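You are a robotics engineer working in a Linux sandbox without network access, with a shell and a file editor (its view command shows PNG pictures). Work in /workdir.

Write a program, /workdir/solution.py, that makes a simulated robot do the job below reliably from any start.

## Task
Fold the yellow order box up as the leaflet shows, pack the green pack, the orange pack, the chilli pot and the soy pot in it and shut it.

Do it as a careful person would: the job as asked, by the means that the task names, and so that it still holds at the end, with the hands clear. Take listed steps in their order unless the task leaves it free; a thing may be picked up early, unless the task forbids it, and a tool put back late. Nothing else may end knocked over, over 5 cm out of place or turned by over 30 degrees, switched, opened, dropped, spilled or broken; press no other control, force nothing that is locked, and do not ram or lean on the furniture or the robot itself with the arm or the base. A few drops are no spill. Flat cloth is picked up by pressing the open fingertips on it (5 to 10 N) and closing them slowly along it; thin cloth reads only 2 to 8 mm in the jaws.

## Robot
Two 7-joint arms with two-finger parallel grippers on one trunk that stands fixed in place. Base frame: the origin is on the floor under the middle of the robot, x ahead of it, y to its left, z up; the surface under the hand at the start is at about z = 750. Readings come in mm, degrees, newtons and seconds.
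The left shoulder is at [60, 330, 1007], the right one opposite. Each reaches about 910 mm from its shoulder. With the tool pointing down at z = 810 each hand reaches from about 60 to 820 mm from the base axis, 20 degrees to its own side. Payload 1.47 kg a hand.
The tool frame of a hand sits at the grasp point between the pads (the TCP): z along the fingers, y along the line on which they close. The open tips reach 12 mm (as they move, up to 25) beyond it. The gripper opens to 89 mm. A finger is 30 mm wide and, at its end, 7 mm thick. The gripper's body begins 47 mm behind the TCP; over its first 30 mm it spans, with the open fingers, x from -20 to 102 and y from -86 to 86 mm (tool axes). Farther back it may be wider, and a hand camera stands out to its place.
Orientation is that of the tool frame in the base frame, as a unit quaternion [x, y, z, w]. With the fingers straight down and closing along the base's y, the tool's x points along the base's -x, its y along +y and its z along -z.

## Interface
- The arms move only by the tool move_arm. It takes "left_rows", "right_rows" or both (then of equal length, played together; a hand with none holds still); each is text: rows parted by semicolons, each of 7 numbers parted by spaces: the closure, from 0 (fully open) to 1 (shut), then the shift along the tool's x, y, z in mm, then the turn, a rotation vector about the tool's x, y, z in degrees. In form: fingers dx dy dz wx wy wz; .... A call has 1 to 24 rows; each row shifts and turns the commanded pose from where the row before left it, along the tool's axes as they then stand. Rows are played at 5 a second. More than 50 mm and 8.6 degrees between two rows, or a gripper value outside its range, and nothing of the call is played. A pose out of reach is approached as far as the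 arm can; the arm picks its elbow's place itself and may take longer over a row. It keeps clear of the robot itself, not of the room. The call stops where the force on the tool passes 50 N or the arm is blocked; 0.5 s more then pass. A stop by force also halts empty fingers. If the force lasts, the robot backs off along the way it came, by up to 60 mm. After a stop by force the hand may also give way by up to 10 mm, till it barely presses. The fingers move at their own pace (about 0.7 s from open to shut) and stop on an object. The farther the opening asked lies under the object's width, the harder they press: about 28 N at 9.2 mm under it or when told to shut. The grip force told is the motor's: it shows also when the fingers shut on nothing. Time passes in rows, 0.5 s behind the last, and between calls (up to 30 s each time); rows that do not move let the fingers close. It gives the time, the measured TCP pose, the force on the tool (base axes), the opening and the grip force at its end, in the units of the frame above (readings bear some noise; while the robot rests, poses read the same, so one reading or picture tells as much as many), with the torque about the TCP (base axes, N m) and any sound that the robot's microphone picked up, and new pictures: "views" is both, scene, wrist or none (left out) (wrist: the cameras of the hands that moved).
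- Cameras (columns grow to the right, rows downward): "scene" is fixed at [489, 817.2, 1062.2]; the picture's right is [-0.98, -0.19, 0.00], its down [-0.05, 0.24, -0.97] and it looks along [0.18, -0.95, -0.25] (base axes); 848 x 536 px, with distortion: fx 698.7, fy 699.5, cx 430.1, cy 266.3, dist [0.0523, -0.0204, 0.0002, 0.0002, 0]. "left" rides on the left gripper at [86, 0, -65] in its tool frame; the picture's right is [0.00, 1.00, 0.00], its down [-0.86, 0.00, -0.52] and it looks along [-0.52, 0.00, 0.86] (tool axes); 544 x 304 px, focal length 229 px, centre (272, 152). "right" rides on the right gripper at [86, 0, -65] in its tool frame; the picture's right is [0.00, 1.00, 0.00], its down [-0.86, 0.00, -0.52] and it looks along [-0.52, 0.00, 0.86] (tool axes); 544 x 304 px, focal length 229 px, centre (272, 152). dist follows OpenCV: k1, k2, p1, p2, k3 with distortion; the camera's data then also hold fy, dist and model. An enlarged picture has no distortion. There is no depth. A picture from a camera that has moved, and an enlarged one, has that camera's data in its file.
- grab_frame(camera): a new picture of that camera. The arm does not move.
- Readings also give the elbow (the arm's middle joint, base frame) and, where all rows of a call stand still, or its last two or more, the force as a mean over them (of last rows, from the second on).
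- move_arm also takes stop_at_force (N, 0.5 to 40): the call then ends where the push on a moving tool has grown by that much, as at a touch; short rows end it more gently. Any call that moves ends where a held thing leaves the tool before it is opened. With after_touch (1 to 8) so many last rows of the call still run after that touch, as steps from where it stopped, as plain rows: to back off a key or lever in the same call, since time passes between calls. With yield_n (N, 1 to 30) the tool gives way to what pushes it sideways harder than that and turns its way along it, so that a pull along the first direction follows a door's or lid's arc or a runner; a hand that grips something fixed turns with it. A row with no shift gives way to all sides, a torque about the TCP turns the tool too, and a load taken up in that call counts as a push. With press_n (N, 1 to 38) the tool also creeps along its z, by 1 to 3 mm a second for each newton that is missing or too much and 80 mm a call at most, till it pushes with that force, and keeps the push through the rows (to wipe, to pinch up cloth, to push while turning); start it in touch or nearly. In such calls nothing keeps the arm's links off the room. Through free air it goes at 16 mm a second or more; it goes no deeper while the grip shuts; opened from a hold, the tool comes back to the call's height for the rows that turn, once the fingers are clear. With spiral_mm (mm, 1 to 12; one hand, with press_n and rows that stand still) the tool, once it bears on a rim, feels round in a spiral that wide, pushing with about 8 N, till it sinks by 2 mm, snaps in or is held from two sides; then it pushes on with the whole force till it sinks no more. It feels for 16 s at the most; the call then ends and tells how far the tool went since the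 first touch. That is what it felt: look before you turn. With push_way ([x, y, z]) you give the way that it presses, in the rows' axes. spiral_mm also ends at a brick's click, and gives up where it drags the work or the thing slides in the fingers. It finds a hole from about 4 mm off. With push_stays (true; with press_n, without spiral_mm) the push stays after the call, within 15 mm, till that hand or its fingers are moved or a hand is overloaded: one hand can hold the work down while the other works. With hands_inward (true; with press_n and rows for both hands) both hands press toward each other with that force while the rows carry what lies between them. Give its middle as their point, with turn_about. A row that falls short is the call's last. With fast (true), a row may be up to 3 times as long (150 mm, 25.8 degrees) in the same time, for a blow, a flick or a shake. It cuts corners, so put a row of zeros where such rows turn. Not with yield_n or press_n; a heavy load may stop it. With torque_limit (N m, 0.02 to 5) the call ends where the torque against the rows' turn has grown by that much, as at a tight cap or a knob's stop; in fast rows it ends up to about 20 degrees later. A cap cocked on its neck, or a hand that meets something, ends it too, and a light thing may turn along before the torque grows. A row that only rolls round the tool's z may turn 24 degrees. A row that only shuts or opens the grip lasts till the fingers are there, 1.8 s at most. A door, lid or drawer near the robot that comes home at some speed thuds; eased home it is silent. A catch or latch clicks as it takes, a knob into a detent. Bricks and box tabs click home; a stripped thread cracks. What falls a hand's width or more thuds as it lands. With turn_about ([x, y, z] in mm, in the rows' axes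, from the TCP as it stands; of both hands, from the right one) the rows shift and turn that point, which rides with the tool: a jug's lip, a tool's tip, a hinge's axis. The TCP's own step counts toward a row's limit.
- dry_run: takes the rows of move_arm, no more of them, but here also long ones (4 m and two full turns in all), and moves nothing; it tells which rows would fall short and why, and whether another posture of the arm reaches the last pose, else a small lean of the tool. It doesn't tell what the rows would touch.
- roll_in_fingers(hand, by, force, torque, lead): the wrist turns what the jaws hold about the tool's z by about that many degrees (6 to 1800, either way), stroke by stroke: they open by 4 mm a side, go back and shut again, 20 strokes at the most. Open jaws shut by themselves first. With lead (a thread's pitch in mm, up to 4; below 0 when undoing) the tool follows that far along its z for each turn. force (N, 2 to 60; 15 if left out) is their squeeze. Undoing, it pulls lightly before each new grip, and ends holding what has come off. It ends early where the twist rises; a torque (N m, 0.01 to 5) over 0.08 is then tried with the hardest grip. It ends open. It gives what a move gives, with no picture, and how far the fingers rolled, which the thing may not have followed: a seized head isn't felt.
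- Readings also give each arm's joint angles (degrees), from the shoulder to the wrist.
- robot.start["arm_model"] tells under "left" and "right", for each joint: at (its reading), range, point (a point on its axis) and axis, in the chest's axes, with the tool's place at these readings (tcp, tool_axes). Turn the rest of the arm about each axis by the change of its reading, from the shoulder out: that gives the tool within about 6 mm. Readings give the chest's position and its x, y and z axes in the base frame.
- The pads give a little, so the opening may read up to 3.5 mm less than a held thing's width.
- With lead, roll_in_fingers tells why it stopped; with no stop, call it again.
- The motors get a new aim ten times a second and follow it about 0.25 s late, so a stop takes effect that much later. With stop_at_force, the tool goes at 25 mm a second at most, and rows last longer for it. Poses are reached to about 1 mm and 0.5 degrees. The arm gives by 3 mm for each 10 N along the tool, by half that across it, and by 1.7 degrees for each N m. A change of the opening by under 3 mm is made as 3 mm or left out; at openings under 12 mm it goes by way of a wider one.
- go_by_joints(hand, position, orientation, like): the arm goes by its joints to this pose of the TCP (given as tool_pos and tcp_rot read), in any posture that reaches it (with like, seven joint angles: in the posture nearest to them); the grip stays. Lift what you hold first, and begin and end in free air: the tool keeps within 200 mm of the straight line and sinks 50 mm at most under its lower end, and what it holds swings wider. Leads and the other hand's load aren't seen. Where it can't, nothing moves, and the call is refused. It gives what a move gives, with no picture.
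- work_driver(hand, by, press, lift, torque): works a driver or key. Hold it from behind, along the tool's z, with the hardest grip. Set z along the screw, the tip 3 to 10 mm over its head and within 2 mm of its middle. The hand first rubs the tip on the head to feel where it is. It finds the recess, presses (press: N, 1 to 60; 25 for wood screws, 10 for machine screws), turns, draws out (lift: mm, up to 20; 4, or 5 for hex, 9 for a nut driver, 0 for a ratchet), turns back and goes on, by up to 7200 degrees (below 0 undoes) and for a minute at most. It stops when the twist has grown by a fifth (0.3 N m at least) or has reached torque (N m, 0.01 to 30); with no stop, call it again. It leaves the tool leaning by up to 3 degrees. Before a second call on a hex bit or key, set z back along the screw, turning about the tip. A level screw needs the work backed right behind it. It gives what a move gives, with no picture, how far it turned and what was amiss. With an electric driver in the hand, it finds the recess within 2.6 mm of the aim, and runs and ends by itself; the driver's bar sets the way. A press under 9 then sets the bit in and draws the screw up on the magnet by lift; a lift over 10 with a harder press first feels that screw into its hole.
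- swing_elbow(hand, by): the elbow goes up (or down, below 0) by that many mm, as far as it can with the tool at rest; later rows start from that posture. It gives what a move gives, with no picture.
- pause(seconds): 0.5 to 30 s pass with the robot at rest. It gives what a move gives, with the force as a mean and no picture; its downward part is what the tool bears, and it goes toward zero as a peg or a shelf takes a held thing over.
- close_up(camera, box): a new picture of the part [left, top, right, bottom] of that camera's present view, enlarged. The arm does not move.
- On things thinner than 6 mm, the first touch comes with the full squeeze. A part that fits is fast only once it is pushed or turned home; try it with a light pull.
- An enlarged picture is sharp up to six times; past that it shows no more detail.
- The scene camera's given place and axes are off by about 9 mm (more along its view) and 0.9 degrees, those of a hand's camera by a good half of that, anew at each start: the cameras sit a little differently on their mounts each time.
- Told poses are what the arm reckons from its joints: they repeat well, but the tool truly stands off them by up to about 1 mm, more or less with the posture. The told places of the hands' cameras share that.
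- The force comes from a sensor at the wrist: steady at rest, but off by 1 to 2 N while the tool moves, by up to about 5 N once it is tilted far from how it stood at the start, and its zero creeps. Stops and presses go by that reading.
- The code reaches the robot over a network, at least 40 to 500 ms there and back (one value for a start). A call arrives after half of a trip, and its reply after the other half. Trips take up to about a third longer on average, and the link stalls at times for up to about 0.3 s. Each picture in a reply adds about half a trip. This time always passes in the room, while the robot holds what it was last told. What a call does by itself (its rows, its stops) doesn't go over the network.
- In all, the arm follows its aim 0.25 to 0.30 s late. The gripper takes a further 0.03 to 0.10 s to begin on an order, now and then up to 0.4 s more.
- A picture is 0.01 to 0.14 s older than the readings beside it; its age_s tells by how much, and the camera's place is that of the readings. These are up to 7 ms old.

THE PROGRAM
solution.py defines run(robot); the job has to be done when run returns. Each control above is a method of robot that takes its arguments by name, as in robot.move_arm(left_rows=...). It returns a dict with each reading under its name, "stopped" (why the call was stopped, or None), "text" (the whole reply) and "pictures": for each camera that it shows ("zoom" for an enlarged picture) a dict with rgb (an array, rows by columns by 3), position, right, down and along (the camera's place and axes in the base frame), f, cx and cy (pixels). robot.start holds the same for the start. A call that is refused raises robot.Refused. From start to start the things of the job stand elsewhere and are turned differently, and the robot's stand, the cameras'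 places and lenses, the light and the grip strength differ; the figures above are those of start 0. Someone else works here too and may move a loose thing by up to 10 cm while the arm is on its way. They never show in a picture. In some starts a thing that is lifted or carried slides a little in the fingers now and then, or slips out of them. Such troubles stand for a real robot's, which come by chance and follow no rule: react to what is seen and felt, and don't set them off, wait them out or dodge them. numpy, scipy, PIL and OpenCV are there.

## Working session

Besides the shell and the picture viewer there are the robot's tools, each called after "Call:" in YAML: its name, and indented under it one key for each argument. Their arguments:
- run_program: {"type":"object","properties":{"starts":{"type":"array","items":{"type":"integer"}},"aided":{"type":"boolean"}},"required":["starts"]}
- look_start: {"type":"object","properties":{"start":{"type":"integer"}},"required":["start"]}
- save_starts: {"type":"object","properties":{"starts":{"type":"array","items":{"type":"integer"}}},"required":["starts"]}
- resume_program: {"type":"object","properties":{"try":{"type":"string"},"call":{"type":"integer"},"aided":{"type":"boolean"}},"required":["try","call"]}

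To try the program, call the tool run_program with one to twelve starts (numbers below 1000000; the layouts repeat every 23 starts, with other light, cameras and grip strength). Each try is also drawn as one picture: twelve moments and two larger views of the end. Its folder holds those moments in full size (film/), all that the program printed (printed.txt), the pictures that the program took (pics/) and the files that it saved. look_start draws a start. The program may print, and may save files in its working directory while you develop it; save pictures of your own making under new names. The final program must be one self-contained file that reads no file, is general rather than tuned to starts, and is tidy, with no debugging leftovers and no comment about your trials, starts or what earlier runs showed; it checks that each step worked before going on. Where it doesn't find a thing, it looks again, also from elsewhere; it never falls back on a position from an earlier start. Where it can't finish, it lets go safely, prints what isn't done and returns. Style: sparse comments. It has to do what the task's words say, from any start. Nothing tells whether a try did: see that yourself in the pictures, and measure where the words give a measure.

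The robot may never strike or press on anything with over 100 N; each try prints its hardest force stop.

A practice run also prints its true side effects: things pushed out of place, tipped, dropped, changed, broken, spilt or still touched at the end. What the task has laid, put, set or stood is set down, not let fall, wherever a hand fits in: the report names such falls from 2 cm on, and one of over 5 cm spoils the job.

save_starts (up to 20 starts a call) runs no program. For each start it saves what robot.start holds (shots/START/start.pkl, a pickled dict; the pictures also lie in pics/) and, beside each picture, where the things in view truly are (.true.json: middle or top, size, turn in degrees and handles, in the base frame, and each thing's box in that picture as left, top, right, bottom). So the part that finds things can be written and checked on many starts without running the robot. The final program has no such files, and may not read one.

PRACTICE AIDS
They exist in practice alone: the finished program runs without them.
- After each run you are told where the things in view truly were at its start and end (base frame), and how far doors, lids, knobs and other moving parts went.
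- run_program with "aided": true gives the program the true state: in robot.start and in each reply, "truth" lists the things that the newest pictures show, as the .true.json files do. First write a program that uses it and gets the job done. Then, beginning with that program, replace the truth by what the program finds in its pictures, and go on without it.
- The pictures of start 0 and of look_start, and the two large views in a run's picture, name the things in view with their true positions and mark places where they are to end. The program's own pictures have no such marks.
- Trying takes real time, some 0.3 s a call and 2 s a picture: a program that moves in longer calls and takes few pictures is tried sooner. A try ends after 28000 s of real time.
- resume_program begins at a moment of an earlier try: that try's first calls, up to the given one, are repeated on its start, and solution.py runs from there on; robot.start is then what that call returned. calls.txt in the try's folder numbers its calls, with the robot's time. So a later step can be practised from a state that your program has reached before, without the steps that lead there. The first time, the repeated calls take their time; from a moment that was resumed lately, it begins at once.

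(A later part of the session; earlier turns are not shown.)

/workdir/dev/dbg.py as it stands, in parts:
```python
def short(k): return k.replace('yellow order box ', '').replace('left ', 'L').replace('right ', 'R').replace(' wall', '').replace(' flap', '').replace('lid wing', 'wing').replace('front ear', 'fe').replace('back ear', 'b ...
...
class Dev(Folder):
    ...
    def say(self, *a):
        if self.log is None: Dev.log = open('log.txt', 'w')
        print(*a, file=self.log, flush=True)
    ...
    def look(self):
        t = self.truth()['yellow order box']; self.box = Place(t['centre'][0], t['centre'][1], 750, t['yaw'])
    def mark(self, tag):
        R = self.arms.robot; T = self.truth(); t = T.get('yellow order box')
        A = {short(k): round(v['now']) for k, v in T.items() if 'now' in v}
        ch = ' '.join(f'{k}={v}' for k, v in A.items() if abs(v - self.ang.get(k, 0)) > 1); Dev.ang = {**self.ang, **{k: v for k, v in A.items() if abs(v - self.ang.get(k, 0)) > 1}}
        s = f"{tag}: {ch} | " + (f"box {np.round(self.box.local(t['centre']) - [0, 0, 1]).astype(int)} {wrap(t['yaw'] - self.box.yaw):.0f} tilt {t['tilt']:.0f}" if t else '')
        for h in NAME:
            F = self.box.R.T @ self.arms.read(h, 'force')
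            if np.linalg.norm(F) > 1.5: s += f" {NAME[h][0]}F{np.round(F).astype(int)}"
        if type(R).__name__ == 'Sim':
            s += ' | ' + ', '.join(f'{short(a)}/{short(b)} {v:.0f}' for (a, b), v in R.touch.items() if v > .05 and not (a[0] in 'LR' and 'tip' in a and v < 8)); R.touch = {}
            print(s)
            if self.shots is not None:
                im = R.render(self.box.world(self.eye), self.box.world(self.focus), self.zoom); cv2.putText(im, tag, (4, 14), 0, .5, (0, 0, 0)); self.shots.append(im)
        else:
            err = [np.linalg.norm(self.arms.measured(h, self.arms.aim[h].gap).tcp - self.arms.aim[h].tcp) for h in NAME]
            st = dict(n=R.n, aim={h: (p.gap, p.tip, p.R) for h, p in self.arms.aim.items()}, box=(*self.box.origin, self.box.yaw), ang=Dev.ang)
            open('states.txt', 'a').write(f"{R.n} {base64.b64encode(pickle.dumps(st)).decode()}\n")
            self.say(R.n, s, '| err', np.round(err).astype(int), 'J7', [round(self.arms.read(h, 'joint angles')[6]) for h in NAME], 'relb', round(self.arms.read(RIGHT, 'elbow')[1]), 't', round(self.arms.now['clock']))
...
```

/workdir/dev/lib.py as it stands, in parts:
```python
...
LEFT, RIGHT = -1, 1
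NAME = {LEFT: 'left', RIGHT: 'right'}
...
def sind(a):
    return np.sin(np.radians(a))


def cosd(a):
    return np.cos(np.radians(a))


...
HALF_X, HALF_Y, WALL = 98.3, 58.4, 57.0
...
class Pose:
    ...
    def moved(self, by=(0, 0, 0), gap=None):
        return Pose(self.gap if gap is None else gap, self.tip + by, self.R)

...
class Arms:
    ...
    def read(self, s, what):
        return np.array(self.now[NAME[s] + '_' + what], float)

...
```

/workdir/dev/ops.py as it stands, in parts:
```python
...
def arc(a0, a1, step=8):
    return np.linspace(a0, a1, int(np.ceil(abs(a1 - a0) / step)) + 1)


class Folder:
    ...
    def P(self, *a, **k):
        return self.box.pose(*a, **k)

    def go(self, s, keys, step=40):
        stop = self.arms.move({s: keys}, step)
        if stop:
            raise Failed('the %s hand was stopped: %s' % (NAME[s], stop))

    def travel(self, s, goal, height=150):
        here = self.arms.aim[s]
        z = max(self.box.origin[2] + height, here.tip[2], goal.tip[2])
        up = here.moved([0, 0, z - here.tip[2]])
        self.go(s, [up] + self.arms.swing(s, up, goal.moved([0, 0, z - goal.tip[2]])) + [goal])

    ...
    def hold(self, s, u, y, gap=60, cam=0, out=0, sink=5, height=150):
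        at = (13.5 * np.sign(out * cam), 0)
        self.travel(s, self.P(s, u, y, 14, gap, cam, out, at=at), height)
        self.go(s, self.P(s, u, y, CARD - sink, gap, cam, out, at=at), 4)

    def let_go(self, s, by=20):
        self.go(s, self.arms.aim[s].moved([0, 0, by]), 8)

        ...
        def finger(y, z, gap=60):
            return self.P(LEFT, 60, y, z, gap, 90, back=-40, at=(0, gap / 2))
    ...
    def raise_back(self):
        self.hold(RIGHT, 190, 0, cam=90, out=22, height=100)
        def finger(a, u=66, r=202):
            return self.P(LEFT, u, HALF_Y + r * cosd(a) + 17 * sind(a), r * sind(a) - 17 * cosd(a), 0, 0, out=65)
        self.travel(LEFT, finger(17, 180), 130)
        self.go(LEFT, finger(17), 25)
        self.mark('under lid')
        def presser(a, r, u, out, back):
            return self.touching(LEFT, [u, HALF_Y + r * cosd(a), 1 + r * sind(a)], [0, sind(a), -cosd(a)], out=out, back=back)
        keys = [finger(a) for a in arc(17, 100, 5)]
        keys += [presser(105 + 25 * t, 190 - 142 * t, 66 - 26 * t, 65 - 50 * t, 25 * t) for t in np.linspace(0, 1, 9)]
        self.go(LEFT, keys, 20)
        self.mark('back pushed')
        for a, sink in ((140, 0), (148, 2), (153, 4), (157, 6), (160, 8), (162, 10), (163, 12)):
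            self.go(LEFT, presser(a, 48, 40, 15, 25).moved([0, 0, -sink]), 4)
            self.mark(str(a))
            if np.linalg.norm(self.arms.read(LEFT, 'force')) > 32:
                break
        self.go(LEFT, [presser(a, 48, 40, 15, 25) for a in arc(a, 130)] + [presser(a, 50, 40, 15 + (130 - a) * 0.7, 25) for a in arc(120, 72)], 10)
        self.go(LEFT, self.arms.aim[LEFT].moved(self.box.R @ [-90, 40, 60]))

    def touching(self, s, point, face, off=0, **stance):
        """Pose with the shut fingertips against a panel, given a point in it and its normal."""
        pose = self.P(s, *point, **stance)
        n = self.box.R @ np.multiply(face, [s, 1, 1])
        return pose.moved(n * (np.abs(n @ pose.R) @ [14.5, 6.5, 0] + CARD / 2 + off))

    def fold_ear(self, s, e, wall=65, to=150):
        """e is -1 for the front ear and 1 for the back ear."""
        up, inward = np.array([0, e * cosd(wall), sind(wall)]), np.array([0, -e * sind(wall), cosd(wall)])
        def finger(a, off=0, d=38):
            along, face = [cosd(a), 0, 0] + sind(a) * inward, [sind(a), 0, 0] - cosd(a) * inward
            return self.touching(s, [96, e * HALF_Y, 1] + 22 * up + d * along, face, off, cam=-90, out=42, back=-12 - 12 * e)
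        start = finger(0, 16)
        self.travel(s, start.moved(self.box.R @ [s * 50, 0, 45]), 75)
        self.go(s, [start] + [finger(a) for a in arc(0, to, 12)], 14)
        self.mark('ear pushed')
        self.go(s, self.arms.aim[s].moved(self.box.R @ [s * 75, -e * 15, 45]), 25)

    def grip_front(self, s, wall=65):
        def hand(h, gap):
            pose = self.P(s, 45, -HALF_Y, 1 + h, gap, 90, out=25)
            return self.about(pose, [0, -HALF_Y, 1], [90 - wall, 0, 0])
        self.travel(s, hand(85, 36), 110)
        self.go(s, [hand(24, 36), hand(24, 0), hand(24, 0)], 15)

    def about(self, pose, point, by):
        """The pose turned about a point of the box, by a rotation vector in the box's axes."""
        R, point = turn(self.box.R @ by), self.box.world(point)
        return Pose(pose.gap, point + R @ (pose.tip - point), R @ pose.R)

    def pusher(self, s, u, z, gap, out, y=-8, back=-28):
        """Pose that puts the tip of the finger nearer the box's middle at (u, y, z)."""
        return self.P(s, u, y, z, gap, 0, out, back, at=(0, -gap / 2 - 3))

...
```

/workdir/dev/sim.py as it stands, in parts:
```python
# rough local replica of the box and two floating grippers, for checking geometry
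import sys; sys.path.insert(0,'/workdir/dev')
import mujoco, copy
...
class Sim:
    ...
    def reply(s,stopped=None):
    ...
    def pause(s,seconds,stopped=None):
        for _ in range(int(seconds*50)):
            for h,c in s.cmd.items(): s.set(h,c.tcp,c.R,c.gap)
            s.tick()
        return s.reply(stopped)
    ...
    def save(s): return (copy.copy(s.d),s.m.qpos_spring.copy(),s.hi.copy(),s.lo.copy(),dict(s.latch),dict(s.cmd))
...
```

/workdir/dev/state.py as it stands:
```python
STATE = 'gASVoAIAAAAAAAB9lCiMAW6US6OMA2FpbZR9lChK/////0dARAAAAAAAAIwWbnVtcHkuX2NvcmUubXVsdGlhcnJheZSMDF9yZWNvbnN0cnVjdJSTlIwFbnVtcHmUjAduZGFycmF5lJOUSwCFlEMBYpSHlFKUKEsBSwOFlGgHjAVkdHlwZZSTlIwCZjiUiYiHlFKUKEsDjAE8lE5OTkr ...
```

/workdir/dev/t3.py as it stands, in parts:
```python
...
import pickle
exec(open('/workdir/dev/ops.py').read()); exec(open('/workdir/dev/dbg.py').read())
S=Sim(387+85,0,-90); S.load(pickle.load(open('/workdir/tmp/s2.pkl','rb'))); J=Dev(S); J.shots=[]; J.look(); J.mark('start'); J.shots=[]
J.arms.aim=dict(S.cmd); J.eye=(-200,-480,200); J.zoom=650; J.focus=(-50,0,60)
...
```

Call:
resume_program:
  try: "012_start36"
  call: 163
  aided: true

```text
start 36: the program ran to its end; ended at 208 s after 21 calls; force stops 0; side effects: order box front is still touched; order box left inner is still touched; picture: runs/013_start36/film.png
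truly, at the start (base frame, mm): yellow order box middle [567.0, 32.0, 751.0], turned -98.0 degrees; green pack middle [517.0, 317.0, 764.0], turned -77.0 degrees; yellow order box inside top [571.0, 32.0, 752.0], turned -98.0 degrees; orange pack middle [537.0, -335.0, 764.0], turned -116.0 degrees; chilli pot middle [674.0, 298.0, 764.0], turned -80.0 degrees; soy pot middle [646.0, -359.0, 764.0], turned -61.0 degrees; yellow order box left front ear middle [501.0, 165.0, 751.0], turned to -0.0 degrees (shut 90.0, open 0.0); yellow order box front wall middle [481.0, 45.0, 751.0], turned to 0.0 degrees (shut 90.0, open 0.0); yellow order box left outer wall middle [586.0, 158.0, 751.0], turned to -0.0 degrees (shut 90.0, open 0.0); yellow order box left wall top middle [590.0, 189.0, 751.0], turned to 0.0 degrees (shut 90.0, open 0.0); yellow order box left inner wall middle [595.0, 219.0, 751.0], turned to 0.0 degrees (shut 90.0, open 0.0); yellow order box right inner wall middle [539.0, -154.0, 751.0], turned to 0.0 degrees (shut 90.0, open 0.0); yellow order box right front ear middle [465.0, -75.0, 751.0], turned to -0.0 degrees (shut 90.0, open 0.0); yellow order box right wall top middle [544.0, -124.0, 751.0], turned to 0.0 degrees (shut 90.0, open 0.0); yellow order box right outer wall middle [548.0, -93.0, 751.0], turned to -0.0 degrees (shut 90.0, open 0.0); yellow order box left back ear middle [670.0, 140.0, 751.0], turned to 0.0 degrees (shut 90.0, open 0.0)
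truly, at the end (base frame, mm): yellow order box middle [488.0, -2.0, 752.0], turned -93.0 degrees; green pack middle [517.0, 317.0, 764.0], turned -77.0 degrees; yellow order box inside top [492.0, -2.0, 753.0], turned -93.0 degrees; orange pack middle [537.0, -335.0, 764.0], turned -116.0 degrees; chilli pot middle [674.0, 298.0, 764.0], turned -80.0 degrees; soy pot middle [646.0, -359.0, 764.0], turned -61.0 degrees; yellow order box left front ear middle [459.0, 96.0, 781.0], turned to 89.5 degrees (shut 90.0, open 0.0); yellow order box left inner wall middle [493.0, 84.0, 786.0], turned to 109.4 degrees (shut 90.0, open 0.0); yellow order box left wall top middle [493.0, 95.0, 811.0], turned to 51.6 degrees (shut 90.0, open 0.0); yellow order box left outer wall middle [493.0, 96.0, 781.0], turned to 89.2 degrees (shut 90.0, open 0.0); yellow order box right front ear middle [449.0, -97.0, 780.0], turned to 88.6 degrees (shut 90.0, open 0.0); yellow order box left back ear middle [529.0, 92.0, 782.0], turned to 89.4 degrees (shut 90.0, open 0.0); yellow order box front wall middle [428.0, 1.0, 780.0], turned to 86.5 degrees (shut 90.0, open 0.0); yellow order box right outer wall middle [482.0, -129.0, 752.0], turned to 0.8 degrees (shut 90.0, open 0.0); yellow order box left lid wing middle [567.0, 105.0, 867.0], turned to 0.0 degrees (shut 90.0, open 0.0); yellow order box back wall middle [550.0, -5.0, 780.0], turned to 82.8 degrees (shut 90.0, open 0.0)
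truly, parts that move: yellow order box left front ear turns from 90 (shut) to 0 (open) degrees: -0 at the start, -0 to 151.6 on the way, 89.5 at the end; yellow order box front wall turns from 90 (shut) to 0 (open) degrees: 0 at the start, 0 to 86.8 on the way, 86.5 at the end; yellow order box left outer wall turns from 90 (shut) to 0 (open) degrees: -0 at the start, -4.3 to 90.7 on the way, 89.2 at the end; yellow order box left wall top turns from 90 (shut) to 0 (open) degrees: 0 at the start, -1 to 65.4 on the way, 51.6 at the end; yellow order box left inner wall turns from 90 (shut) to 0 (open) degrees: 0 at the start, -0.7 to 122 on the way, 109.4 at the end; yellow order box right inner wall turns from 90 (shut) to 0 (open) degrees: 0 at the start, -0.4 to 0.6 on the way, 0.6 at the end; yellow order box right front ear turns from 90 (shut) to 0 (open) degrees: -0 at the start, -0 to 165.9 on the way, 88.6 at the end; yellow order box right wall top turns from 90 (shut) to 0 (open) degrees: 0 at the start, -0.4 to 0.7 on the way, 0.7 at the end
```

```bash
cd /workdir && ./lg
```

```text
== runs/013_start36 calls 184
from 163
167 9: Linner=118 | box [-2  0  1] 0 tilt 1 lF[2 0 0] | err [1 1] J7 [98, 72] relb -268 t 200
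171 pinched: Ltop=58 Linner=122 | box [0 0 1] 0 tilt 0 lF[-2  0  0] rF[ 3 -1  0] | err [0 1] J7 [98, 72] relb -268 t 203
6.5
175 z27:  | box [0 0 0] 0 tilt 0 lF[-1  0  2] rF[ 2  0 -1] | err [1 1] J7 [99, 73] relb -268 t 204
179 z24:  | box [0 0 0] 0 tilt 0 lF[-2 -2  9] rF[ 3  1 -2] | err [4 1] J7 [99, 73] relb -267 t 205
183 open: Linner=109 Ltop=52 back=83 | box [-1  0  1] 0 tilt 0 | err [1 0] J7 [99, 72] relb -268 t 208
```

```bash
cd /workdir && cat > dev/e6.py <<'EOF'


def run(robot):
    J = Dev(robot); A = J.arms; s = LEFT; Dev.cams = ('right', 'scene')
    J.go(s, [J.pusher(s, 76, 30, 21, 0), J.P(s, 96, 10, 30, 12, back=-34), J.P(s, 96, 32, 28, 12, back=-42)], 5); J.mark('12')
    J.go(s, [J.P(s, 96, 32, 24, 12, back=-42)] + [J.P(s, 96, 32, 24, 0, back=-42)] * 2, 4); J.mark('pinched'); J.say(A.read(s, 'opening'), A.read(s, 'finger_force'))
    for z in (21, 18, 15, 12, 9):
        J.go(s, [J.P(s, 96, 32, z, 0, back=-42)], 2); J.mark('z%d' % z)
    A.robot.close_up(camera='scene', box=[420, 200, 720, 420])
    J.go(s, [J.P(s, 96, 32, 24, 0, back=-42)] + [J.P(s, 96, 32, 24, 30, back=-42)] * 3, 4); J.mark('open')
EOF
./mk dev/lib.py dev/ops.py dev/dbg.py dev/state.py dev/e6.py
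```

```text
(no output)
```

Call:
resume_program:
  try: "012_start36"
  call: 163
  aided: true

```text
start 36: the program ran to its end; ended at 217 s after 25 calls; force stops 0; side effects: order box front is still touched; order box left inner is still touched; picture: runs/014_start36/film.png
truly, at the start (base frame, mm): yellow order box middle [567.0, 32.0, 751.0], turned -98.0 degrees; green pack middle [517.0, 317.0, 764.0], turned -77.0 degrees; yellow order box inside top [571.0, 32.0, 752.0], turned -98.0 degrees; orange pack middle [537.0, -335.0, 764.0], turned -116.0 degrees; chilli pot middle [674.0, 298.0, 764.0], turned -80.0 degrees; soy pot middle [646.0, -359.0, 764.0], turned -61.0 degrees; yellow order box left front ear middle [501.0, 165.0, 751.0], turned to -0.0 degrees (shut 90.0, open 0.0); yellow order box front wall middle [481.0, 45.0, 751.0], turned to 0.0 degrees (shut 90.0, open 0.0); yellow order box left outer wall middle [586.0, 158.0, 751.0], turned to -0.0 degrees (shut 90.0, open 0.0); yellow order box left wall top middle [590.0, 189.0, 751.0], turned to 0.0 degrees (shut 90.0, open 0.0); yellow order box left inner wall middle [595.0, 219.0, 751.0], turned to 0.0 degrees (shut 90.0, open 0.0); yellow order box right inner wall middle [539.0, -154.0, 751.0], turned to 0.0 degrees (shut 90.0, open 0.0); yellow order box right front ear middle [465.0, -75.0, 751.0], turned to -0.0 degrees (shut 90.0, open 0.0); yellow order box right wall top middle [544.0, -124.0, 751.0], turned to 0.0 degrees (shut 90.0, open 0.0); yellow order box right outer wall middle [548.0, -93.0, 751.0], turned to -0.0 degrees (shut 90.0, open 0.0); yellow order box left back ear middle [670.0, 140.0, 751.0], turned to 0.0 degrees (shut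 90.0, open 0.0)
truly, at the end (base frame, mm): yellow order box middle [488.0, -2.0, 751.0], turned -93.0 degrees; green pack middle [517.0, 317.0, 764.0], turned -77.0 degrees; yellow order box inside top [492.0, -2.0, 752.0], turned -93.0 degrees; orange pack middle [537.0, -335.0, 764.0], turned -116.0 degrees; chilli pot middle [674.0, 298.0, 764.0], turned -80.0 degrees; soy pot middle [646.0, -359.0, 764.0], turned -61.0 degrees; yellow order box left inner wall middle [493.0, 84.0, 784.0], turned to 101.5 degrees (shut 90.0, open 0.0); yellow order box left outer wall middle [493.0, 96.0, 780.0], turned to 88.9 degrees (shut 90.0, open 0.0); yellow order box left wall top middle [494.0, 95.0, 810.0], turned to 60.9 degrees (shut 90.0, open 0.0); yellow order box left back ear middle [529.0, 92.0, 781.0], turned to 89.4 degrees (shut 90.0, open 0.0); yellow order box left front ear middle [459.0, 95.0, 780.0], turned to 89.4 degrees (shut 90.0, open 0.0); yellow order box right front ear middle [450.0, -97.0, 780.0], turned to 88.5 degrees (shut 90.0, open 0.0); yellow order box front wall middle [428.0, 1.0, 780.0], turned to 86.4 degrees (shut 90.0, open 0.0); yellow order box left lid wing middle [566.0, 105.0, 867.0], turned to 0.0 degrees (shut 90.0, open 0.0); yellow order box right outer wall middle [482.0, -129.0, 752.0], turned to 0.7 degrees (shut 90.0, open 0.0); yellow order box back wall middle [550.0, -5.0, 779.0], turned to 83.5 degrees (shut 90.0, open 0.0)
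truly, parts that move: yellow order box left front ear turns from 90 (shut) to 0 (open) degrees: -0 at the start, -0 to 89.8 on the way, 89.4 at the end; yellow order box front wall turns from 90 (shut) to 0 (open) degrees: 0 at the start, 0 to 86.7 on the way, 86.4 at the end; yellow order box left outer wall turns from 90 (shut) to 0 (open) degrees: -0 at the start, -0 to 90.2 on the way, 88.9 at the end; yellow order box left wall top turns from 90 (shut) to 0 (open) degrees: 0 at the start, 0 to 77.7 on the way, 60.9 at the end; yellow order box left inner wall turns from 90 (shut) to 0 (open) degrees: 0 at the start, 0 to 120.4 on the way, 101.5 at the end; yellow order box right inner wall turns from 90 (shut) to 0 (open) degrees: 0 at the start, 0 to 0 on the way, 0 at the end; yellow order box right front ear turns from 90 (shut) to 0 (open) degrees: -0 at the start, -0 to 88.6 on the way, 88.5 at the end; yellow order box right wall top turns from 90 (shut) to 0 (open) degrees: 0 at the start, 0 to 0 on the way, 0 at the end
```

```bash
cd /workdir && ./lg; ls runs/014*/pics | grep zoom
```

```text
== runs/014_start36 calls 188
from 163
166 12: Linner=118 Ltop=52 | box [0 5 1] -1 tilt 1 lF[ 2 -4  1] rF[-1  3  0] | err [4 4] J7 [131, 72] relb -268 t 201
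169 pinched: Linner=120 Ltop=59 back=83 | box [0 2 0] -1 tilt 0 lF[ 0 -2  3] rF[0 2 0] | err [1 1] J7 [132, 72] relb -268 t 207
6.5 3.2
172 z21:  | box [1 2 0] -1 tilt 0 lF[ 0 -1  4] rF[0 2 0] | err [2 1] J7 [132, 72] relb -268 t 209
175 z18:  | box [1 2 0] -1 tilt 0 lF[ 0 -2  5] rF[ 1  2 -1] | err [2 1] J7 [132, 72] relb -268 t 210
178 z15: Linner=118 Ltop=62 | box [1 2 0] -1 tilt 0 lF[-1 -3  9] rF[ 1  2 -1] | err [5 1] J7 [132, 72] relb -267 t 211
181 z12: Linner=114 Ltop=67 | box [1 2 0] -1 tilt 0 lF[-2 -4 14] rF[ 1  2 -1] | err [7 1] J7 [132, 72] relb -267 t 212
184 z9: Linner=104 Ltop=77 | box [1 2 0] -1 tilt 0 lF[-2 -6 20] rF[ 1  2 -1] | err [9 1] J7 [132, 72] relb -267 t 214
188 open: Linner=102 Ltop=61 | box [-1  0  0] 0 tilt 0 | err [1 0] J7 [132, 71] relb -268 t 217
215_zoom.json
215_zoom.png
```

View /workdir/runs/014_start36/pics/215_zoom.png

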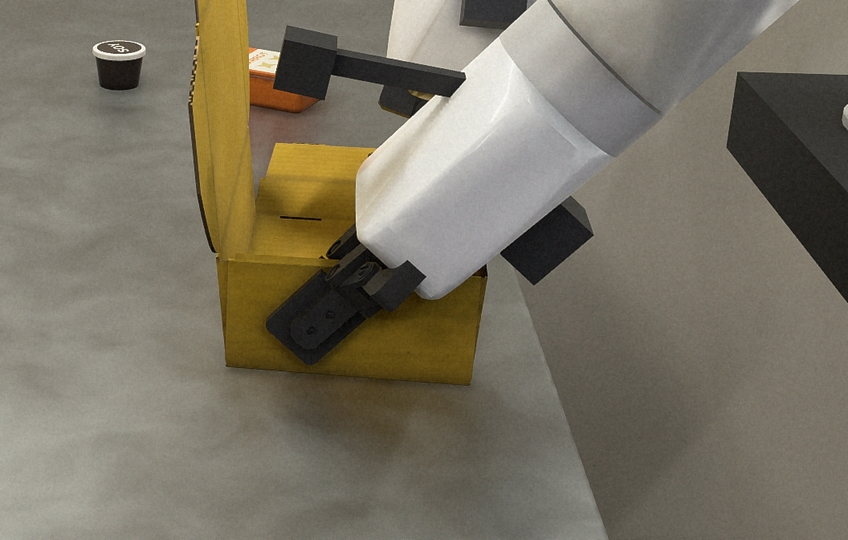

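```bash
cd /workdir && cat > dev/e6.py <<'EOF'


def run(robot):
    J = Dev(robot); A = J.arms; s = LEFT; Dev.cams = ('scene',)
    for z in (7, 5, 3, 1):
        J.go(s, [J.P(s, 96, 32, z, 0, back=-42)], 2); J.mark('z%d' % z); J.say(A.read(s, 'opening'), A.read(s, 'finger_force'), A.read(-s, 'opening'), A.read(-s, 'finger_force'))
    J.say(A.now['text'][:900])
    J.go(s, [J.P(s, 96, 32, 24, 0, back=-42)] + [J.P(s, 96, 32, 24, 30, back=-42)] * 3, 4); J.mark('open')
EOF
./from 014 184; ./mk dev/lib.py dev/ops.py dev/dbg.py dev/state.py dev/e6.py
```

```text
runs/014_start36 967
```

Call:
resume_program:
  try: "014_start36"
  call: 184
  aided: true

```text
start 36: the program ran to its end; ended at 221 s after 10 calls; force stops 0; side effects: order box front is still touched; picture: runs/015_start36/film.png
truly, at the start (base frame, mm): yellow order box middle [567.0, 32.0, 751.0], turned -98.0 degrees; green pack middle [517.0, 317.0, 764.0], turned -77.0 degrees; yellow order box inside top [571.0, 32.0, 752.0], turned -98.0 degrees; orange pack middle [537.0, -335.0, 764.0], turned -116.0 degrees; chilli pot middle [674.0, 298.0, 764.0], turned -80.0 degrees; soy pot middle [646.0, -359.0, 764.0], turned -61.0 degrees; yellow order box left front ear middle [501.0, 165.0, 751.0], turned to -0.0 degrees (shut 90.0, open 0.0); yellow order box front wall middle [481.0, 45.0, 751.0], turned to 0.0 degrees (shut 90.0, open 0.0); yellow order box left outer wall middle [586.0, 158.0, 751.0], turned to -0.0 degrees (shut 90.0, open 0.0); yellow order box left wall top middle [590.0, 189.0, 751.0], turned to 0.0 degrees (shut 90.0, open 0.0); yellow order box left inner wall middle [595.0, 219.0, 751.0], turned to 0.0 degrees (shut 90.0, open 0.0);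 yellow order box right inner wall middle [539.0, -154.0, 751.0], turned to 0.0 degrees (shut 90.0, open 0.0); yellow order box right front ear middle [465.0, -75.0, 751.0], turned to -0.0 degrees (shut 90.0, open 0.0); yellow order box right wall top middle [544.0, -124.0, 751.0], turned to 0.0 degrees (shut 90.0, open 0.0); yellow order box right outer wall middle [548.0, -93.0, 751.0], turned to -0.0 degrees (shut 90.0, open 0.0); yellow order box left back ear middle [670.0, 140.0, 751.0], turned to 0.0 degrees (shut 90.0, open 0.0)
truly, at the end (base frame, mm): yellow order box middle [488.0, -3.0, 753.0], turned -93.0 degrees; green pack middle [517.0, 317.0, 764.0], turned -77.0 degrees; yellow order box inside top [492.0, -3.0, 754.0], turned -93.0 degrees; orange pack middle [537.0, -335.0, 764.0], turned -116.0 degrees; chilli pot middle [674.0, 298.0, 764.0], turned -80.0 degrees; soy pot middle [646.0, -359.0, 764.0], turned -61.0 degrees; yellow order box left inner wall middle [493.0, 91.0, 782.0], turned to 89.0 degrees (shut 90.0, open 0.0); yellow order box left outer wall middle [493.0, 96.0, 782.0], turned to 89.5 degrees (shut 90.0, open 0.0); yellow order box left back ear middle [527.0, 92.0, 782.0], turned to 89.5 degrees (shut 90.0, open 0.0); yellow order box left wall top middle [492.0, 94.0, 810.0], turned to 90.3 degrees (shut 90.0, open 0.0); yellow order box right front ear middle [449.0, -97.0, 780.0], turned to 88.5 degrees (shut 90.0, open 0.0); yellow order box front wall middle [429.0, 1.0, 780.0], turned to 88.4 degrees (shut 90.0, open 0.0); yellow order box left lid wing middle [556.0, 106.0, 871.0], turned to 0.0 degrees (shut 90.0, open 0.0); yellow order box right outer wall middle [482.0, -129.0, 754.0], turned to 0.7 degrees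 (shut 90.0, open 0.0); yellow order box back wall middle [548.0, -6.0, 783.0], turned to 87.1 degrees (shut 90.0, open 0.0); yellow order box right wall top middle [480.0, -160.0, 754.0], turned to 0.7 degrees (shut 90.0, open 0.0)
truly, parts that move: yellow order box left front ear turns from 90 (shut) to 0 (open) degrees: -0 at the start, -0 to 89.8 on the way, 89.5 at the end; yellow order box front wall turns from 90 (shut) to 0 (open) degrees: 0 at the start, 0 to 88.4 on the way, 88.4 at the end; yellow order box left outer wall turns from 90 (shut) to 0 (open) degrees: -0 at the start, -0 to 90.2 on the way, 89.5 at the end; yellow order box left wall top turns from 90 (shut) to 0 (open) degrees: 0 at the start, 0 to 91.5 on the way, 90.3 at the end; yellow order box left inner wall turns from 90 (shut) to 0 (open) degrees: 0 at the start, 0 to 120.4 on the way, 89 at the end; yellow order box right inner wall turns from 90 (shut) to 0 (open) degrees: 0 at the start, 0 to 0 on the way, 0 at the end; yellow order box right front ear turns from 90 (shut) to 0 (open) degrees: -0 at the start, -0 to 88.6 on the way, 88.5 at the end; yellow order box right wall top turns from 90 (shut) to 0 (open) degrees: 0 at the start, 0 to 0.7 on the way, 0.7 at the end
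```

```bash
cd /workdir && ./lg | cut -c1-400
```

```text
== runs/015_start36 calls 194
from 184
186 z7: Linner=94 Ltop=86 | box [1 2 0] -1 tilt 0 lF[-2 -6 21] rF[ 1  2 -1] | err [11  1] J7 [132, 72] relb -267 t 215
6.8 4.6 2.0 24.4
SOUND 187 ['heard: click, click'] ['stopped', 'text', 'clock', 'chest position', 'chest axes', 'heard', 'truth', 'pictures']
188 z5: Ltop=88 | box [1 2 0] -1 tilt 0 lF[-3 -7 25] rF[ 1  2 -1] | err [12  1] J7 [132, 72] relb -267 t 216
6.8 4.8 2.0 24.7
190 z3: Linner=92 back=87 | box [1 2 0] -1 tilt 0 lF[-4 -8 29] rF[ 1  2 -2] | err [14  1] J7 [132, 72] relb -267 t 217
6.8 4.4 2.0 24.5
192 z1: Linner=89 Ltop=92 | box [1 2 0] -1 tilt 0 lF[-5 -9 34] rF[ 1  3 -2] | err [16  1] J7 [131, 72] relb -267 t 218
6.8 4.5 2.0 24.4
clock: 217.5
left_tool_pos: [509.6, 90.6, 785.1]
left_tcp_rot: [0.935, -0.025, 0.353, 0.01]
left_force: [-9.1, 5.0, 33.5]
left_wrist_torque: [0.36, 0.92, 0.07]
left_opening: 6.8
left_finger_force: 4.5
left_joint angles: [0.0, 20.9, 29.7, 133.4, -116.4, 27.0, 131.4]
left_elbow: [207.1, 303.8, 1264.0]
right_tool_pos: [424.9, -55.8, 797.0]
right_tcp_rot: [-0.672, 0.707, 0.128, 0.178]
right_force: [2.5, -1.0, -1.6]
right_wrist_torque: [-0.15, -0.11, -0.37]
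right_opening: 2.0
right_finger_force: 24.4
right_joint angles: [40.1, 10.0, -4.6, 140.8, 60.9, 20.7, 72.3]
right_elbow: [141.1, -267.0, 1286.0]
left joints allow a turn about the tool's z of: [360.0, -100.0]
chest position: [-0.6, -0.0, 1007.0]
chest axes: [[1.0, 0.0, 0.0007], [0.0, 1.0, 0.0], [-0.0007, 0.0, 1.0]]
194 open: Ltop=90 front=88 | box [0 0 2] 0 tilt 1 | err [0 0] J7 [131, 72] relb -268 t 221
```

```bash
cd /workdir
python3 - <<'EOF'
s=open('dev/ops.py').read()
a=s.index("    def pusher(")
s=s[:a]+'''    def pusher(self, s, u, z, gap, out, y=10, back=-42):
        """Pose that puts the lowest corner of the finger nearer the box's middle at (u, y, z)."""
        return self.P(s, u, y, z, gap, 0, out, back, at=(-14, -gap / 2 - 3))

    def roll_wall(self, s, lower, upright=None):
        self.travel(s, self.pusher(s, 245, 29, 0, 45, -20, -15), 110)
        self.go(s, self.pusher(s, 192, 29, 0, 45, -20, -15), 15)
        self.mark('under')
        self.go(-s, lower, 8)
        keys = []
        for a in arc(24, 90):
            t = (a - 24) / 66
            keys.append(self.pusher(s, HALF_X + 94 * cosd(a) + 8 * sind(a), 94 * sind(a) - 8 * cosd(a), 56 * t,
                                    45 - 35 * t, 35 * t - 20, -15 - 27 * t))
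        self.go(s, keys, 14)
        self.mark('up')
        if upright:
            self.go(-s, upright, 8)
        keys = [self.pusher(s, 96 - 40 * sind(a) + 7 * cosd(a), 57 + 40 * cosd(a) + 3 * sind(a), 56, 10 - a / 9, 15) for a in arc(10, 90, 10)]
        self.go(s, keys + [self.pusher(s, 54, 42, 52, 0, 15), self.pusher(s, 60, 26, 40, 0, 15)], 8)
        self.mark('130')
        def pinch(z, gap=0):
            return self.P(s, 96, 25.5, z, gap, back=-42)
        self.go(s, [self.pusher(s, 76, 20, 21, 0, 15), pinch(27), pinch(27), pinch(18)], 4)
        self.mark('pinched')
        for z in range(14, -4, -3):
            self.go(s, pinch(z), 2)
            self.mark('z')
            if self.arms.read(s, 'force')[2] > 30:
                break
        self.go(s, [pinch(20), pinch(22, 24), pinch(28, 24), pinch(28), pinch(28), pinch(28)], 6)
        self.mark('latched')
'''
s=s.replace("off, cam=-90, out=42,","off, cam=65, out=40,").replace("def fold_ear(self, s, e, wall=65, to=150):","def fold_ear(self, s, e, wall=65, to=158, first=0):").replace("start = finger(0, 16)","start = finger(first, 14)").replace("arc(0, to, 12)","arc(first, to, 12)")
s=s.replace("(162, 10), (163, 12))","(162, 10), (164, 14))")
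open('dev/ops.py','w').write(s)
EOF
cat > dev/e6.py <<'EOF'


def walls(J):
    A = J.arms
    for e in (1, -1): J.fold_ear(LEFT, e, 84 if e > 0 else 62, first=-30 if e > 0 else 0)
    J.hold(LEFT, 190, 0, cam=90, out=22, height=80); J.let_go(RIGHT, 60); J.mark('swapped')
    for e in (1, -1): J.fold_ear(RIGHT, e, 84 if e > 0 else 62, first=-30 if e > 0 else 0)
    J.mark('ears'); J.look()
    J.grip_front(RIGHT); J.let_go(LEFT, 60); J.mark('gripped')
    g = A.aim[RIGHT]
    J.go(RIGHT, J.about(g, [217, 0, 0], [0, 7, 0]).moved([0, 0, 15]), 10)
    J.roll_wall(LEFT, [g], [J.about(g, [0, -HALF_Y, 1], [-23, 0, 0])])
    p = A.aim[RIGHT].moved(gap=30)
    J.go(RIGHT, [p, p, p.moved(-p.R[:, 2] * 70)], 20); J.mark('front free'); J.say(A.read(LEFT, 'finger_force'))
    g = A.aim[LEFT]
    J.go(LEFT, J.about(g, [-99, 0, 0], [0, -10, 0]), 10)
    J.roll_wall(RIGHT, [g])
    for s in NAME:
        p = A.aim[s].moved(gap=26); J.go(s, [p, p, p.moved([0, 0, 60])], 15)
    J.mark('folded')


def run(robot):
    J = Dev(robot); J.arms.robot.n = 38; J.look(); A = J.arms; Dev.cams = ('scene',)
    J.raise_back(); J.mark('back'); J.look()
    try: walls(J)
    except Failed as e: J.mark(str(e))
EOF
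cat > dev/t2.py <<'EOF'
import sys; sys.path.insert(0,'/workdir/dev')
from sim import *
import pickle
exec(open('/workdir/dev/ops.py').read()); exec(open('/workdir/dev/dbg.py').read()); exec(open('/workdir/dev/e6.py').read())
S=Sim(387+85,0,-90); J=Dev(S)
for k,hi,lo in (('front',124,0),('back',160,0),(('back ear',-1),0,-47),(('back ear',1),0,-47)):
    i=S.keys.index(k); S.hi[i]=hi; S.lo[i]=lo; S.d.qpos[S.qa[i]]=np.radians(.55*(hi+lo)-3*np.sign(hi+lo))
S.pause(1); J.look()
J.hold(RIGHT,190,0,cam=90,out=22)
f=J.fold_ear
def fe(s,e,*a,**k):
    f(s,e,*a,**k); S.lo[:]=0
J.fold_ear=fe
walls(J)
pickle.dump(S.save(),open('/workdir/tmp/s2.pkl','wb'))
EOF
python3 dev/t2.py 2>&1 | sed -E 's/[LR] tip[ab].(front|[LR]inner|[LR]outer) [0-9]*,*//g' | cut -c1-230
```

```text
ear pushed: front=65 back=123 lid=-4 Lbe=-6 Lwing=58 Rbe=-23 | box [  7 -15   0] 5 tilt 0 lF[-7 -4 10] rF[ 6  1 15] |   L thickb/Lbe 42, L tipa/Lbe 25, Lfe/Louter 28, Lbe/Louter 2, floor/Lbe 8, floor/Rbe 5, L body/Lwing 14, Rfe/Ro
ear pushed: back=84 lid=0 Lbe=-11 Lwing=29 Rbe=-10 | box [  6 -16   0] 5 tilt 0 rF[ 0  0 15] | L body/Lwing 2, L linkb/Lbe 8,   L knuckleb/Lbe 0, L box/Lwing 0, L thickb/Lbe 2
swapped: Lbe=-3 Rbe=-2 | box [  6 -16   0] 5 tilt 0 lF[ 0  0 13] | 
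ear pushed: back=70 Rbe=158 | box [  5 -15   0] 5 tilt 0 lF[-1  0 13] rF[ 1 -1  1] |  R thicka/Rbe 0, Rbe/Router 2, Lfe/Louter 2, floor/Rbe 2, R body/Rwing 0
ear pushed: front=60 back=84 Lbe=0 Rfe=160 Rbe=85 | box [ 4 -6  0] 8 tilt 0 lF[-1  0 13] |  R thickb/Rfe 1, Lfe/Louter 1, Lbe/Louter 1
ears: front=65 Rfe=85 | box [ 4 -6  0] 8 tilt 0 lF[ 0  0 13] | 
gripped:  | box [0 0 0] 0 tilt 0 |   
under: front=51 back=79 Louter=-4 Ltop=11 Linner=12 | box [ 2  0 24] -1 tilt 15 |   L thicka/Linner 7
up: front=65 back=84 Louter=-2 Ltop=24 Linner=15 | box [-2  0  1] 0 tilt 0 rF[0 1 3] |   L thicka/Linner 16, Lfe/Louter 6,  
130: front=88 Louter=0 | box [-2  0  0] 0 tilt 0 |  
pinched:  | box [-2  0  0] 0 tilt 0 rF[0 0 2] |  
z:  | box [-2  0  0] 0 tilt 0 |  
z:  | box [-2  0  0] 0 tilt 0 |  
z:  | box [-2  0  0] 0 tilt 0 lF[1 0 8] |  
z:  | box [-2  0  0] 0 tilt 0 lF[ 1  0 17] | L tipa/floor 8, L tipb/floor 11,  
z:  | box [-2  0  0] 0 tilt 0 lF[ 1  0 27] | L tipa/floor 12, L tipb/floor 15,  
z:  | box [-2  0  0] 0 tilt 0 lF[ 1  0 37] rF[-1 -1  1] | L tipa/floor 16, L tipb/floor 20,  
latched:  | box [-2  0  1] 0 tilt 0 | L tipa/floor 12, L tipb/floor 16,  
front free: front=65 Louter=-4 | box [-3 12  2] 1 tilt 1 | 
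under:  | box [-3 12  2] 1 tilt 1 | 
up:  | box [-3 12  2] 1 tilt 1 | 
130:  | box [-3 12  2] 1 tilt 1 | 
pinched: back=86 Louter=-1 Rfe=90 Rbe=90 | box [ 0 14  0] 0 tilt 0 rF[ 0 -4 26] | R tipa/Rfe 14, R tipa/Rbe 22, R tipb/Rfe 14, R tipb/Rbe 22
z: front=68 back=89 | box [ 0 14  0] 0 tilt 0 rF[ 0 -5 29] | R tipa/Rfe 14, R tipb/Rfe 14, R tipa/Rbe 19, R tipb/Rbe 19
z: front=70 back=91 | box [ 0 14  0] -0 tilt 0 rF[ 0 -3 32] | R tipa/Rfe 16, R tipb/Rfe 16, R tipa/Rbe 19, R tipb/Rbe 19, R body/Rfe 12
latched: front=65 back=84 | box [ 0 15  0] -0 tilt 0 | R body/Rfe 12, R tipa/Rfe 20, R tipb/Rfe 19, R tipa/Rbe 22, R tipb/Rbe 21
folded: Louter=-4 Rfe=85 Rbe=85 | box [-1 15  2] -0 tilt 1 | R tipa/Rfe 13, R tipb/Rfe 13, R tipa/Rbe 21, R tipb/Rbe 21
```

```bash
cd /workdir && python3 - <<'EOF'
s=open('dev/ops.py').read()
s=s.replace("            return self.touching(s, [96, e * HALF_Y, 1] + 22 * up + d * along, face, off, cam=65, out=40, back=-12 - 12 * e)","            back = np.interp(a, [-30, 70], [15, -22]) if e > 0 else 0\n            return self.touching(s, [96, e * HALF_Y, 1] + 22 * up + d * along, face, off, cam=65, out=40, back=back)")
open('dev/ops.py','w').write(s)
s=open('dev/dbg.py').read()
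old=s[s.index("            s += ' | ' + ', '.join("):s.index("            print(s)\n")]
new="""            T = {}
            for (a, b), v in R.touch.items():
                k = short(a).replace('tipa', 'tip').replace('tipb', 'tip').replace('thicka', 'tip').replace('thickb', 'tip') + '/' + short(b); T[k] = max(T.get(k, 0), v)
            old = getattr(self, 'T', {}); self.T = T; R.touch = {}
            s += ' | ' + ', '.join(f'{k} {v:.0f}' for k, v in T.items() if v > 1.8 * old.get(k, 0) + .05 and (k[:2] in ('L ', 'R ') or v > 4))
"""
s=s.replace(old,new); open('dev/dbg.py','w').write(s)
EOF
python3 dev/t2.py 2>&1 | grep -v '^z:' | cut -c1-200
```

```text
ear pushed: front=65 back=120 lid=-4 Lbe=-2 Lwing=57 Rbe=-23 | box [  7 -17   0] 5 tilt 0 lF[-7 -4 11] rF[ 6  1 14] | R tip/Rinner 10, L tip/Lbe 7, Lbe/Louter 14, Rfe/Router 5, floor/Lbe 25, floor/Rbe
ear pushed: back=84 lid=0 Lbe=-6 Lwing=28 Rbe=-10 | box [  6 -17   0] 5 tilt 0 rF[ 0  0 14] | L knuckleb/Lbe 1, L tip/Lfe 0
swapped: Lbe=2 Rbe=-2 | box [  6 -18   0] 5 tilt 0 lF[ 0  0 13] | L tip/Linner 13
ear pushed: back=130 lid=4 Lbe=0 Rbe=0 Rwing=-100 | box [  6 -31   0] 1 tilt 0 lF[-1  0 13] rF[1 0 1] | R tip/Rbe 3, R box/Rwing 8
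ear pushed: back=84 lid=0 Lbe=2 Rbe=2 Rwing=-26 | box [  6 -36   0] 0 tilt 0 lF[ 0  0 13] | R body/Rwing 1
ears:  | box [  6 -36   0] 0 tilt 0 lF[ 0  0 13] | 
gripped: Rwing=-11 | box [0 0 0] 0 tilt 0 | R tip/front 66
under: front=53 Louter=-9 Ltop=14 Linner=19 | box [ 3  1 24] -2 tilt 13 | Rfe/Router 6
up: front=65 Louter=-4 Ltop=23 Linner=16 | box [-3  0  2] 0 tilt 1 rF[0 0 4] | R tip/front 147, Lfe/Louter 7
130: front=88 | box [-3  0  2] 0 tilt 1 rF[0 0 3] | 
pinched:  | box [-3  0  2] 0 tilt 1 rF[0 0 2] | 
latched: Louter=-5 | box [-3  0  2] 0 tilt 1 rF[0 0 2] | 
front free: front=65 Louter=-11 | box [-4 12  5] 1 tilt 2 | 
under:  | box [-4 12  5] 1 tilt 2 | 
up:  | box [-4 12  5] 1 tilt 2 | 
130:  | box [-4 12  5] 1 tilt 2 | 
pinched:  | box [-4 12  5] 1 tilt 2 | 
latched: Louter=-11 | box [-4 12  5] 1 tilt 2 | 
folded:  | box [-4 12  5] 1 tilt 2 | 
```

```bash
cd /workdir && python3 - <<'EOF'
s=open('dev/ops.py').read()
s=s.replace("np.interp(a, [-30, 70], [15, -22])","np.interp(a, [10, 90], [18, -22])").replace("+ 22 * up + d * along","+ np.interp(a, [50, 110], [15, 24]) * up + np.interp(a, [50, 110], [46, 38]) * along").replace("def finger(a, off=0, d=38)","def finger(a, off=0)")
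open('dev/ops.py','w').write(s)
EOF
python3 dev/t2.py 2>&1 | grep -v '^z:' | cut -c1-200
```

```text
ear pushed: front=65 back=75 Lbe=155 Rbe=-22 Router=-2 | box [ 1 -4  1] 1 tilt 0 lF[-2 -1  0] rF[ 2  0 14] | R tip/Rinner 8, L tip/Lbe 5, Lbe/Louter 5
ear pushed: front=55 back=84 Lfe=147 Lbe=83 Rbe=-10 Router=0 | box [ 1 -3  1] 1 tilt 1 rF[ 0  0 14] | L tip/table 27, L tip/Lfe 2
swapped: front=65 Lfe=78 Rbe=-2 | box [ 1 -3  0] 1 tilt 0 lF[ 0  0 15] | L tip/Linner 8
ear pushed: back=75 Rbe=153 | box [ 1 -4  0] 0 tilt 0 lF[-1  0 15] rF[ 1 -1  1] | R tip/Rbe 2
ear pushed: front=56 back=84 Rfe=149 Rbe=81 | box [ 1 -3  1] 1 tilt 0 lF[-1  0 15] | R tip/table 26, R tip/Rfe 2
ears: front=65 Rfe=79 | box [ 1 -3  0] 1 tilt 0 lF[-1  0 15] | 
gripped:  | box [0 0 0] 0 tilt 0 | R tip/front 59
under: front=53 back=81 Louter=3 Ltop=2 Linner=2 | box [ 0 -1 28] -1 tilt 13 | 
up: front=65 back=84 Lfe=86 Lbe=89 Louter=83 Ltop=9 Linner=8 | box [-2  0  0] -0 tilt 0 rF[1 1 2] | 
130: front=88 back=86 Lfe=90 Louter=89 Ltop=95 Linner=38 | box [-2  0  0] 0 tilt 0 lF[ 1 -1  1] rF[-1  1  2] | L tip/Linner 3
pinched: Ltop=84 Linner=93 | box [-1  0  0] -0 tilt 0 lF[-4  1 39] rF[ 3 -2  2] | L tip/Linner 31, Lfe/Linner 8, L tip/Louter 44, floor/Linner 126
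Traceback (most recent call last):
  File "/workdir/dev/t2.py", line 14, in <module>
    walls(J)
    ~~~~~^^^
  File "<string>", line 12, in walls
  File "<string>", line 155, in roll_wall
  File "<string>", line 20, in go
lib.Failed: the left hand was stopped: force
```

```bash
cd /workdir && python3 - <<'EOF'
s=open('dev/ops.py').read()
s=s.replace("np.interp(a, [50, 110], [15, 24]) * up","np.interp(a, [50, 110], [15 if e > 0 else 27, 24]) * up").replace("pinch(27), pinch(27), pinch(18)]","pinch(30), pinch(30), pinch(30), pinch(21)]").replace("range(14, -4, -3)","range(17, -4, -3)")
open('dev/ops.py','w').write(s)
EOF
./mk dev/lib.py dev/ops.py dev/dbg.py dev/e6.py
```

```text
(no output)
```

Call:
resume_program:
  try: "010_start36"
  call: 38
  aided: true

```text
start 36: the program ran to its end; ended at 221 s after 113 calls; force stops 0; side effects: order box left side is still touched; order box left inner is still touched; picture: runs/016_start36/film.png
truly, at the start (base frame, mm): yellow order box middle [567.0, 32.0, 751.0], turned -98.0 degrees; green pack middle [517.0, 317.0, 764.0], turned -77.0 degrees; yellow order box inside top [571.0, 32.0, 752.0], turned -98.0 degrees; orange pack middle [537.0, -335.0, 764.0], turned -116.0 degrees; chilli pot middle [674.0, 298.0, 764.0], turned -80.0 degrees; soy pot middle [646.0, -359.0, 764.0], turned -61.0 degrees; yellow order box left front ear middle [501.0, 165.0, 751.0], turned to -0.0 degrees (shut 90.0, open 0.0); yellow order box front wall middle [481.0, 45.0, 751.0], turned to 0.0 degrees (shut 90.0, open 0.0); yellow order box left outer wall middle [586.0, 158.0, 751.0], turned to -0.0 degrees (shut 90.0, open 0.0); yellow order box left wall top middle [590.0, 189.0, 751.0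], turned to 0.0 degrees (shut 90.0, open 0.0); yellow order box left inner wall middle [595.0, 219.0, 751.0], turned to 0.0 degrees (shut 90.0, open 0.0); yellow order box right inner wall middle [539.0, -154.0, 751.0], turned to 0.0 degrees (shut 90.0, open 0.0); yellow order box right front ear middle [465.0, -75.0, 751.0], turned to -0.0 degrees (shut 90.0, open 0.0); yellow order box right wall top middle [544.0, -124.0, 751.0], turned to 0.0 degrees (shut 90.0, open 0.0); yellow order box right outer wall middle [548.0, -93.0, 751.0], turned to -0.0 degrees (shut 90.0, open 0.0); yellow order box left back ear middle [670.0, 140.0, 751.0], turned to 0.0 degrees (shut 90.0, open 0.0)
truly, at the end (base frame, mm): yellow order box middle [491.0, 23.0, 780.0], turned -93.0 degrees; green pack middle [517.0, 317.0, 764.0], turned -77.0 degrees; yellow order box inside top [495.0, 23.0, 781.0], turned -93.0 degrees; orange pack middle [537.0, -335.0, 764.0], turned -116.0 degrees; chilli pot middle [674.0, 298.0, 764.0], turned -80.0 degrees; soy pot middle [646.0, -359.0, 764.0], turned -61.0 degrees; yellow order box left wall top middle [494.0, 106.0, 859.0], turned to 42.5 degrees (shut 90.0, open 0.0); yellow order box left inner wall middle [494.0, 92.0, 835.0], turned to 100.9 degrees (shut 90.0, open 0.0); yellow order box left outer wall middle [495.0, 113.0, 829.0], turned to 88.6 degrees (shut 90.0, open 0.0); yellow order box left back ear middle [531.0, 109.0, 830.0], turned to 89.3 degrees (shut 90.0, open 0.0); yellow order box left front ear middle [457.0, 112.0, 831.0], turned to 89.3 degrees (shut 90.0, open 0.0); yellow order box left lid wing middle [567.0, 103.0, 917.0], turned to 0.0 degrees (shut 90.0, open 0.0); yellow order box right lid wing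 middle [557.0, -114.0, 869.0], turned to 0.0 degrees (shut 90.0, open 0.0); yellow order box back wall middle [552.0, 14.0, 808.0], turned to 82.8 degrees (shut 90.0, open 0.0); yellow order box front wall middle [427.0, 20.0, 807.0], turned to 80.8 degrees (shut 90.0, open 0.0); yellow order box lid middle [562.0, -5.0, 891.0], turned to 0.7 degrees (shut 90.0, open 0.0)
truly, parts that move: yellow order box left front ear turns from 90 (shut) to 0 (open) degrees: -0 at the start, -0 to 153.7 on the way, 89.3 at the end; yellow order box front wall turns from 90 (shut) to 0 (open) degrees: 0 at the start, 0 to 88 on the way, 80.8 at the end; yellow order box left outer wall turns from 90 (shut) to 0 (open) degrees: -0 at the start, -3 to 90.4 on the way, 88.6 at the end; yellow order box left wall top turns from 90 (shut) to 0 (open) degrees: 0 at the start, -0.3 to 61.1 on the way, 42.5 at the end; yellow order box left inner wall turns from 90 (shut) to 0 (open) degrees: 0 at the start, -0.1 to 104.5 on the way, 100.9 at the end; yellow order box right inner wall turns from 90 (shut) to 0 (open) degrees: 0 at the start, -0.9 to 10.3 on the way, -0.9 at the end; yellow order box right front ear turns from 90 (shut) to 0 (open) degrees: -0 at the start, -0 to 157.4 on the way, 75.4 at the end; yellow order box right wall top turns from 90 (shut) to 0 (open) degrees: 0 at the start, -0.4 to 28.5 on the way, 28.5 at the end
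```

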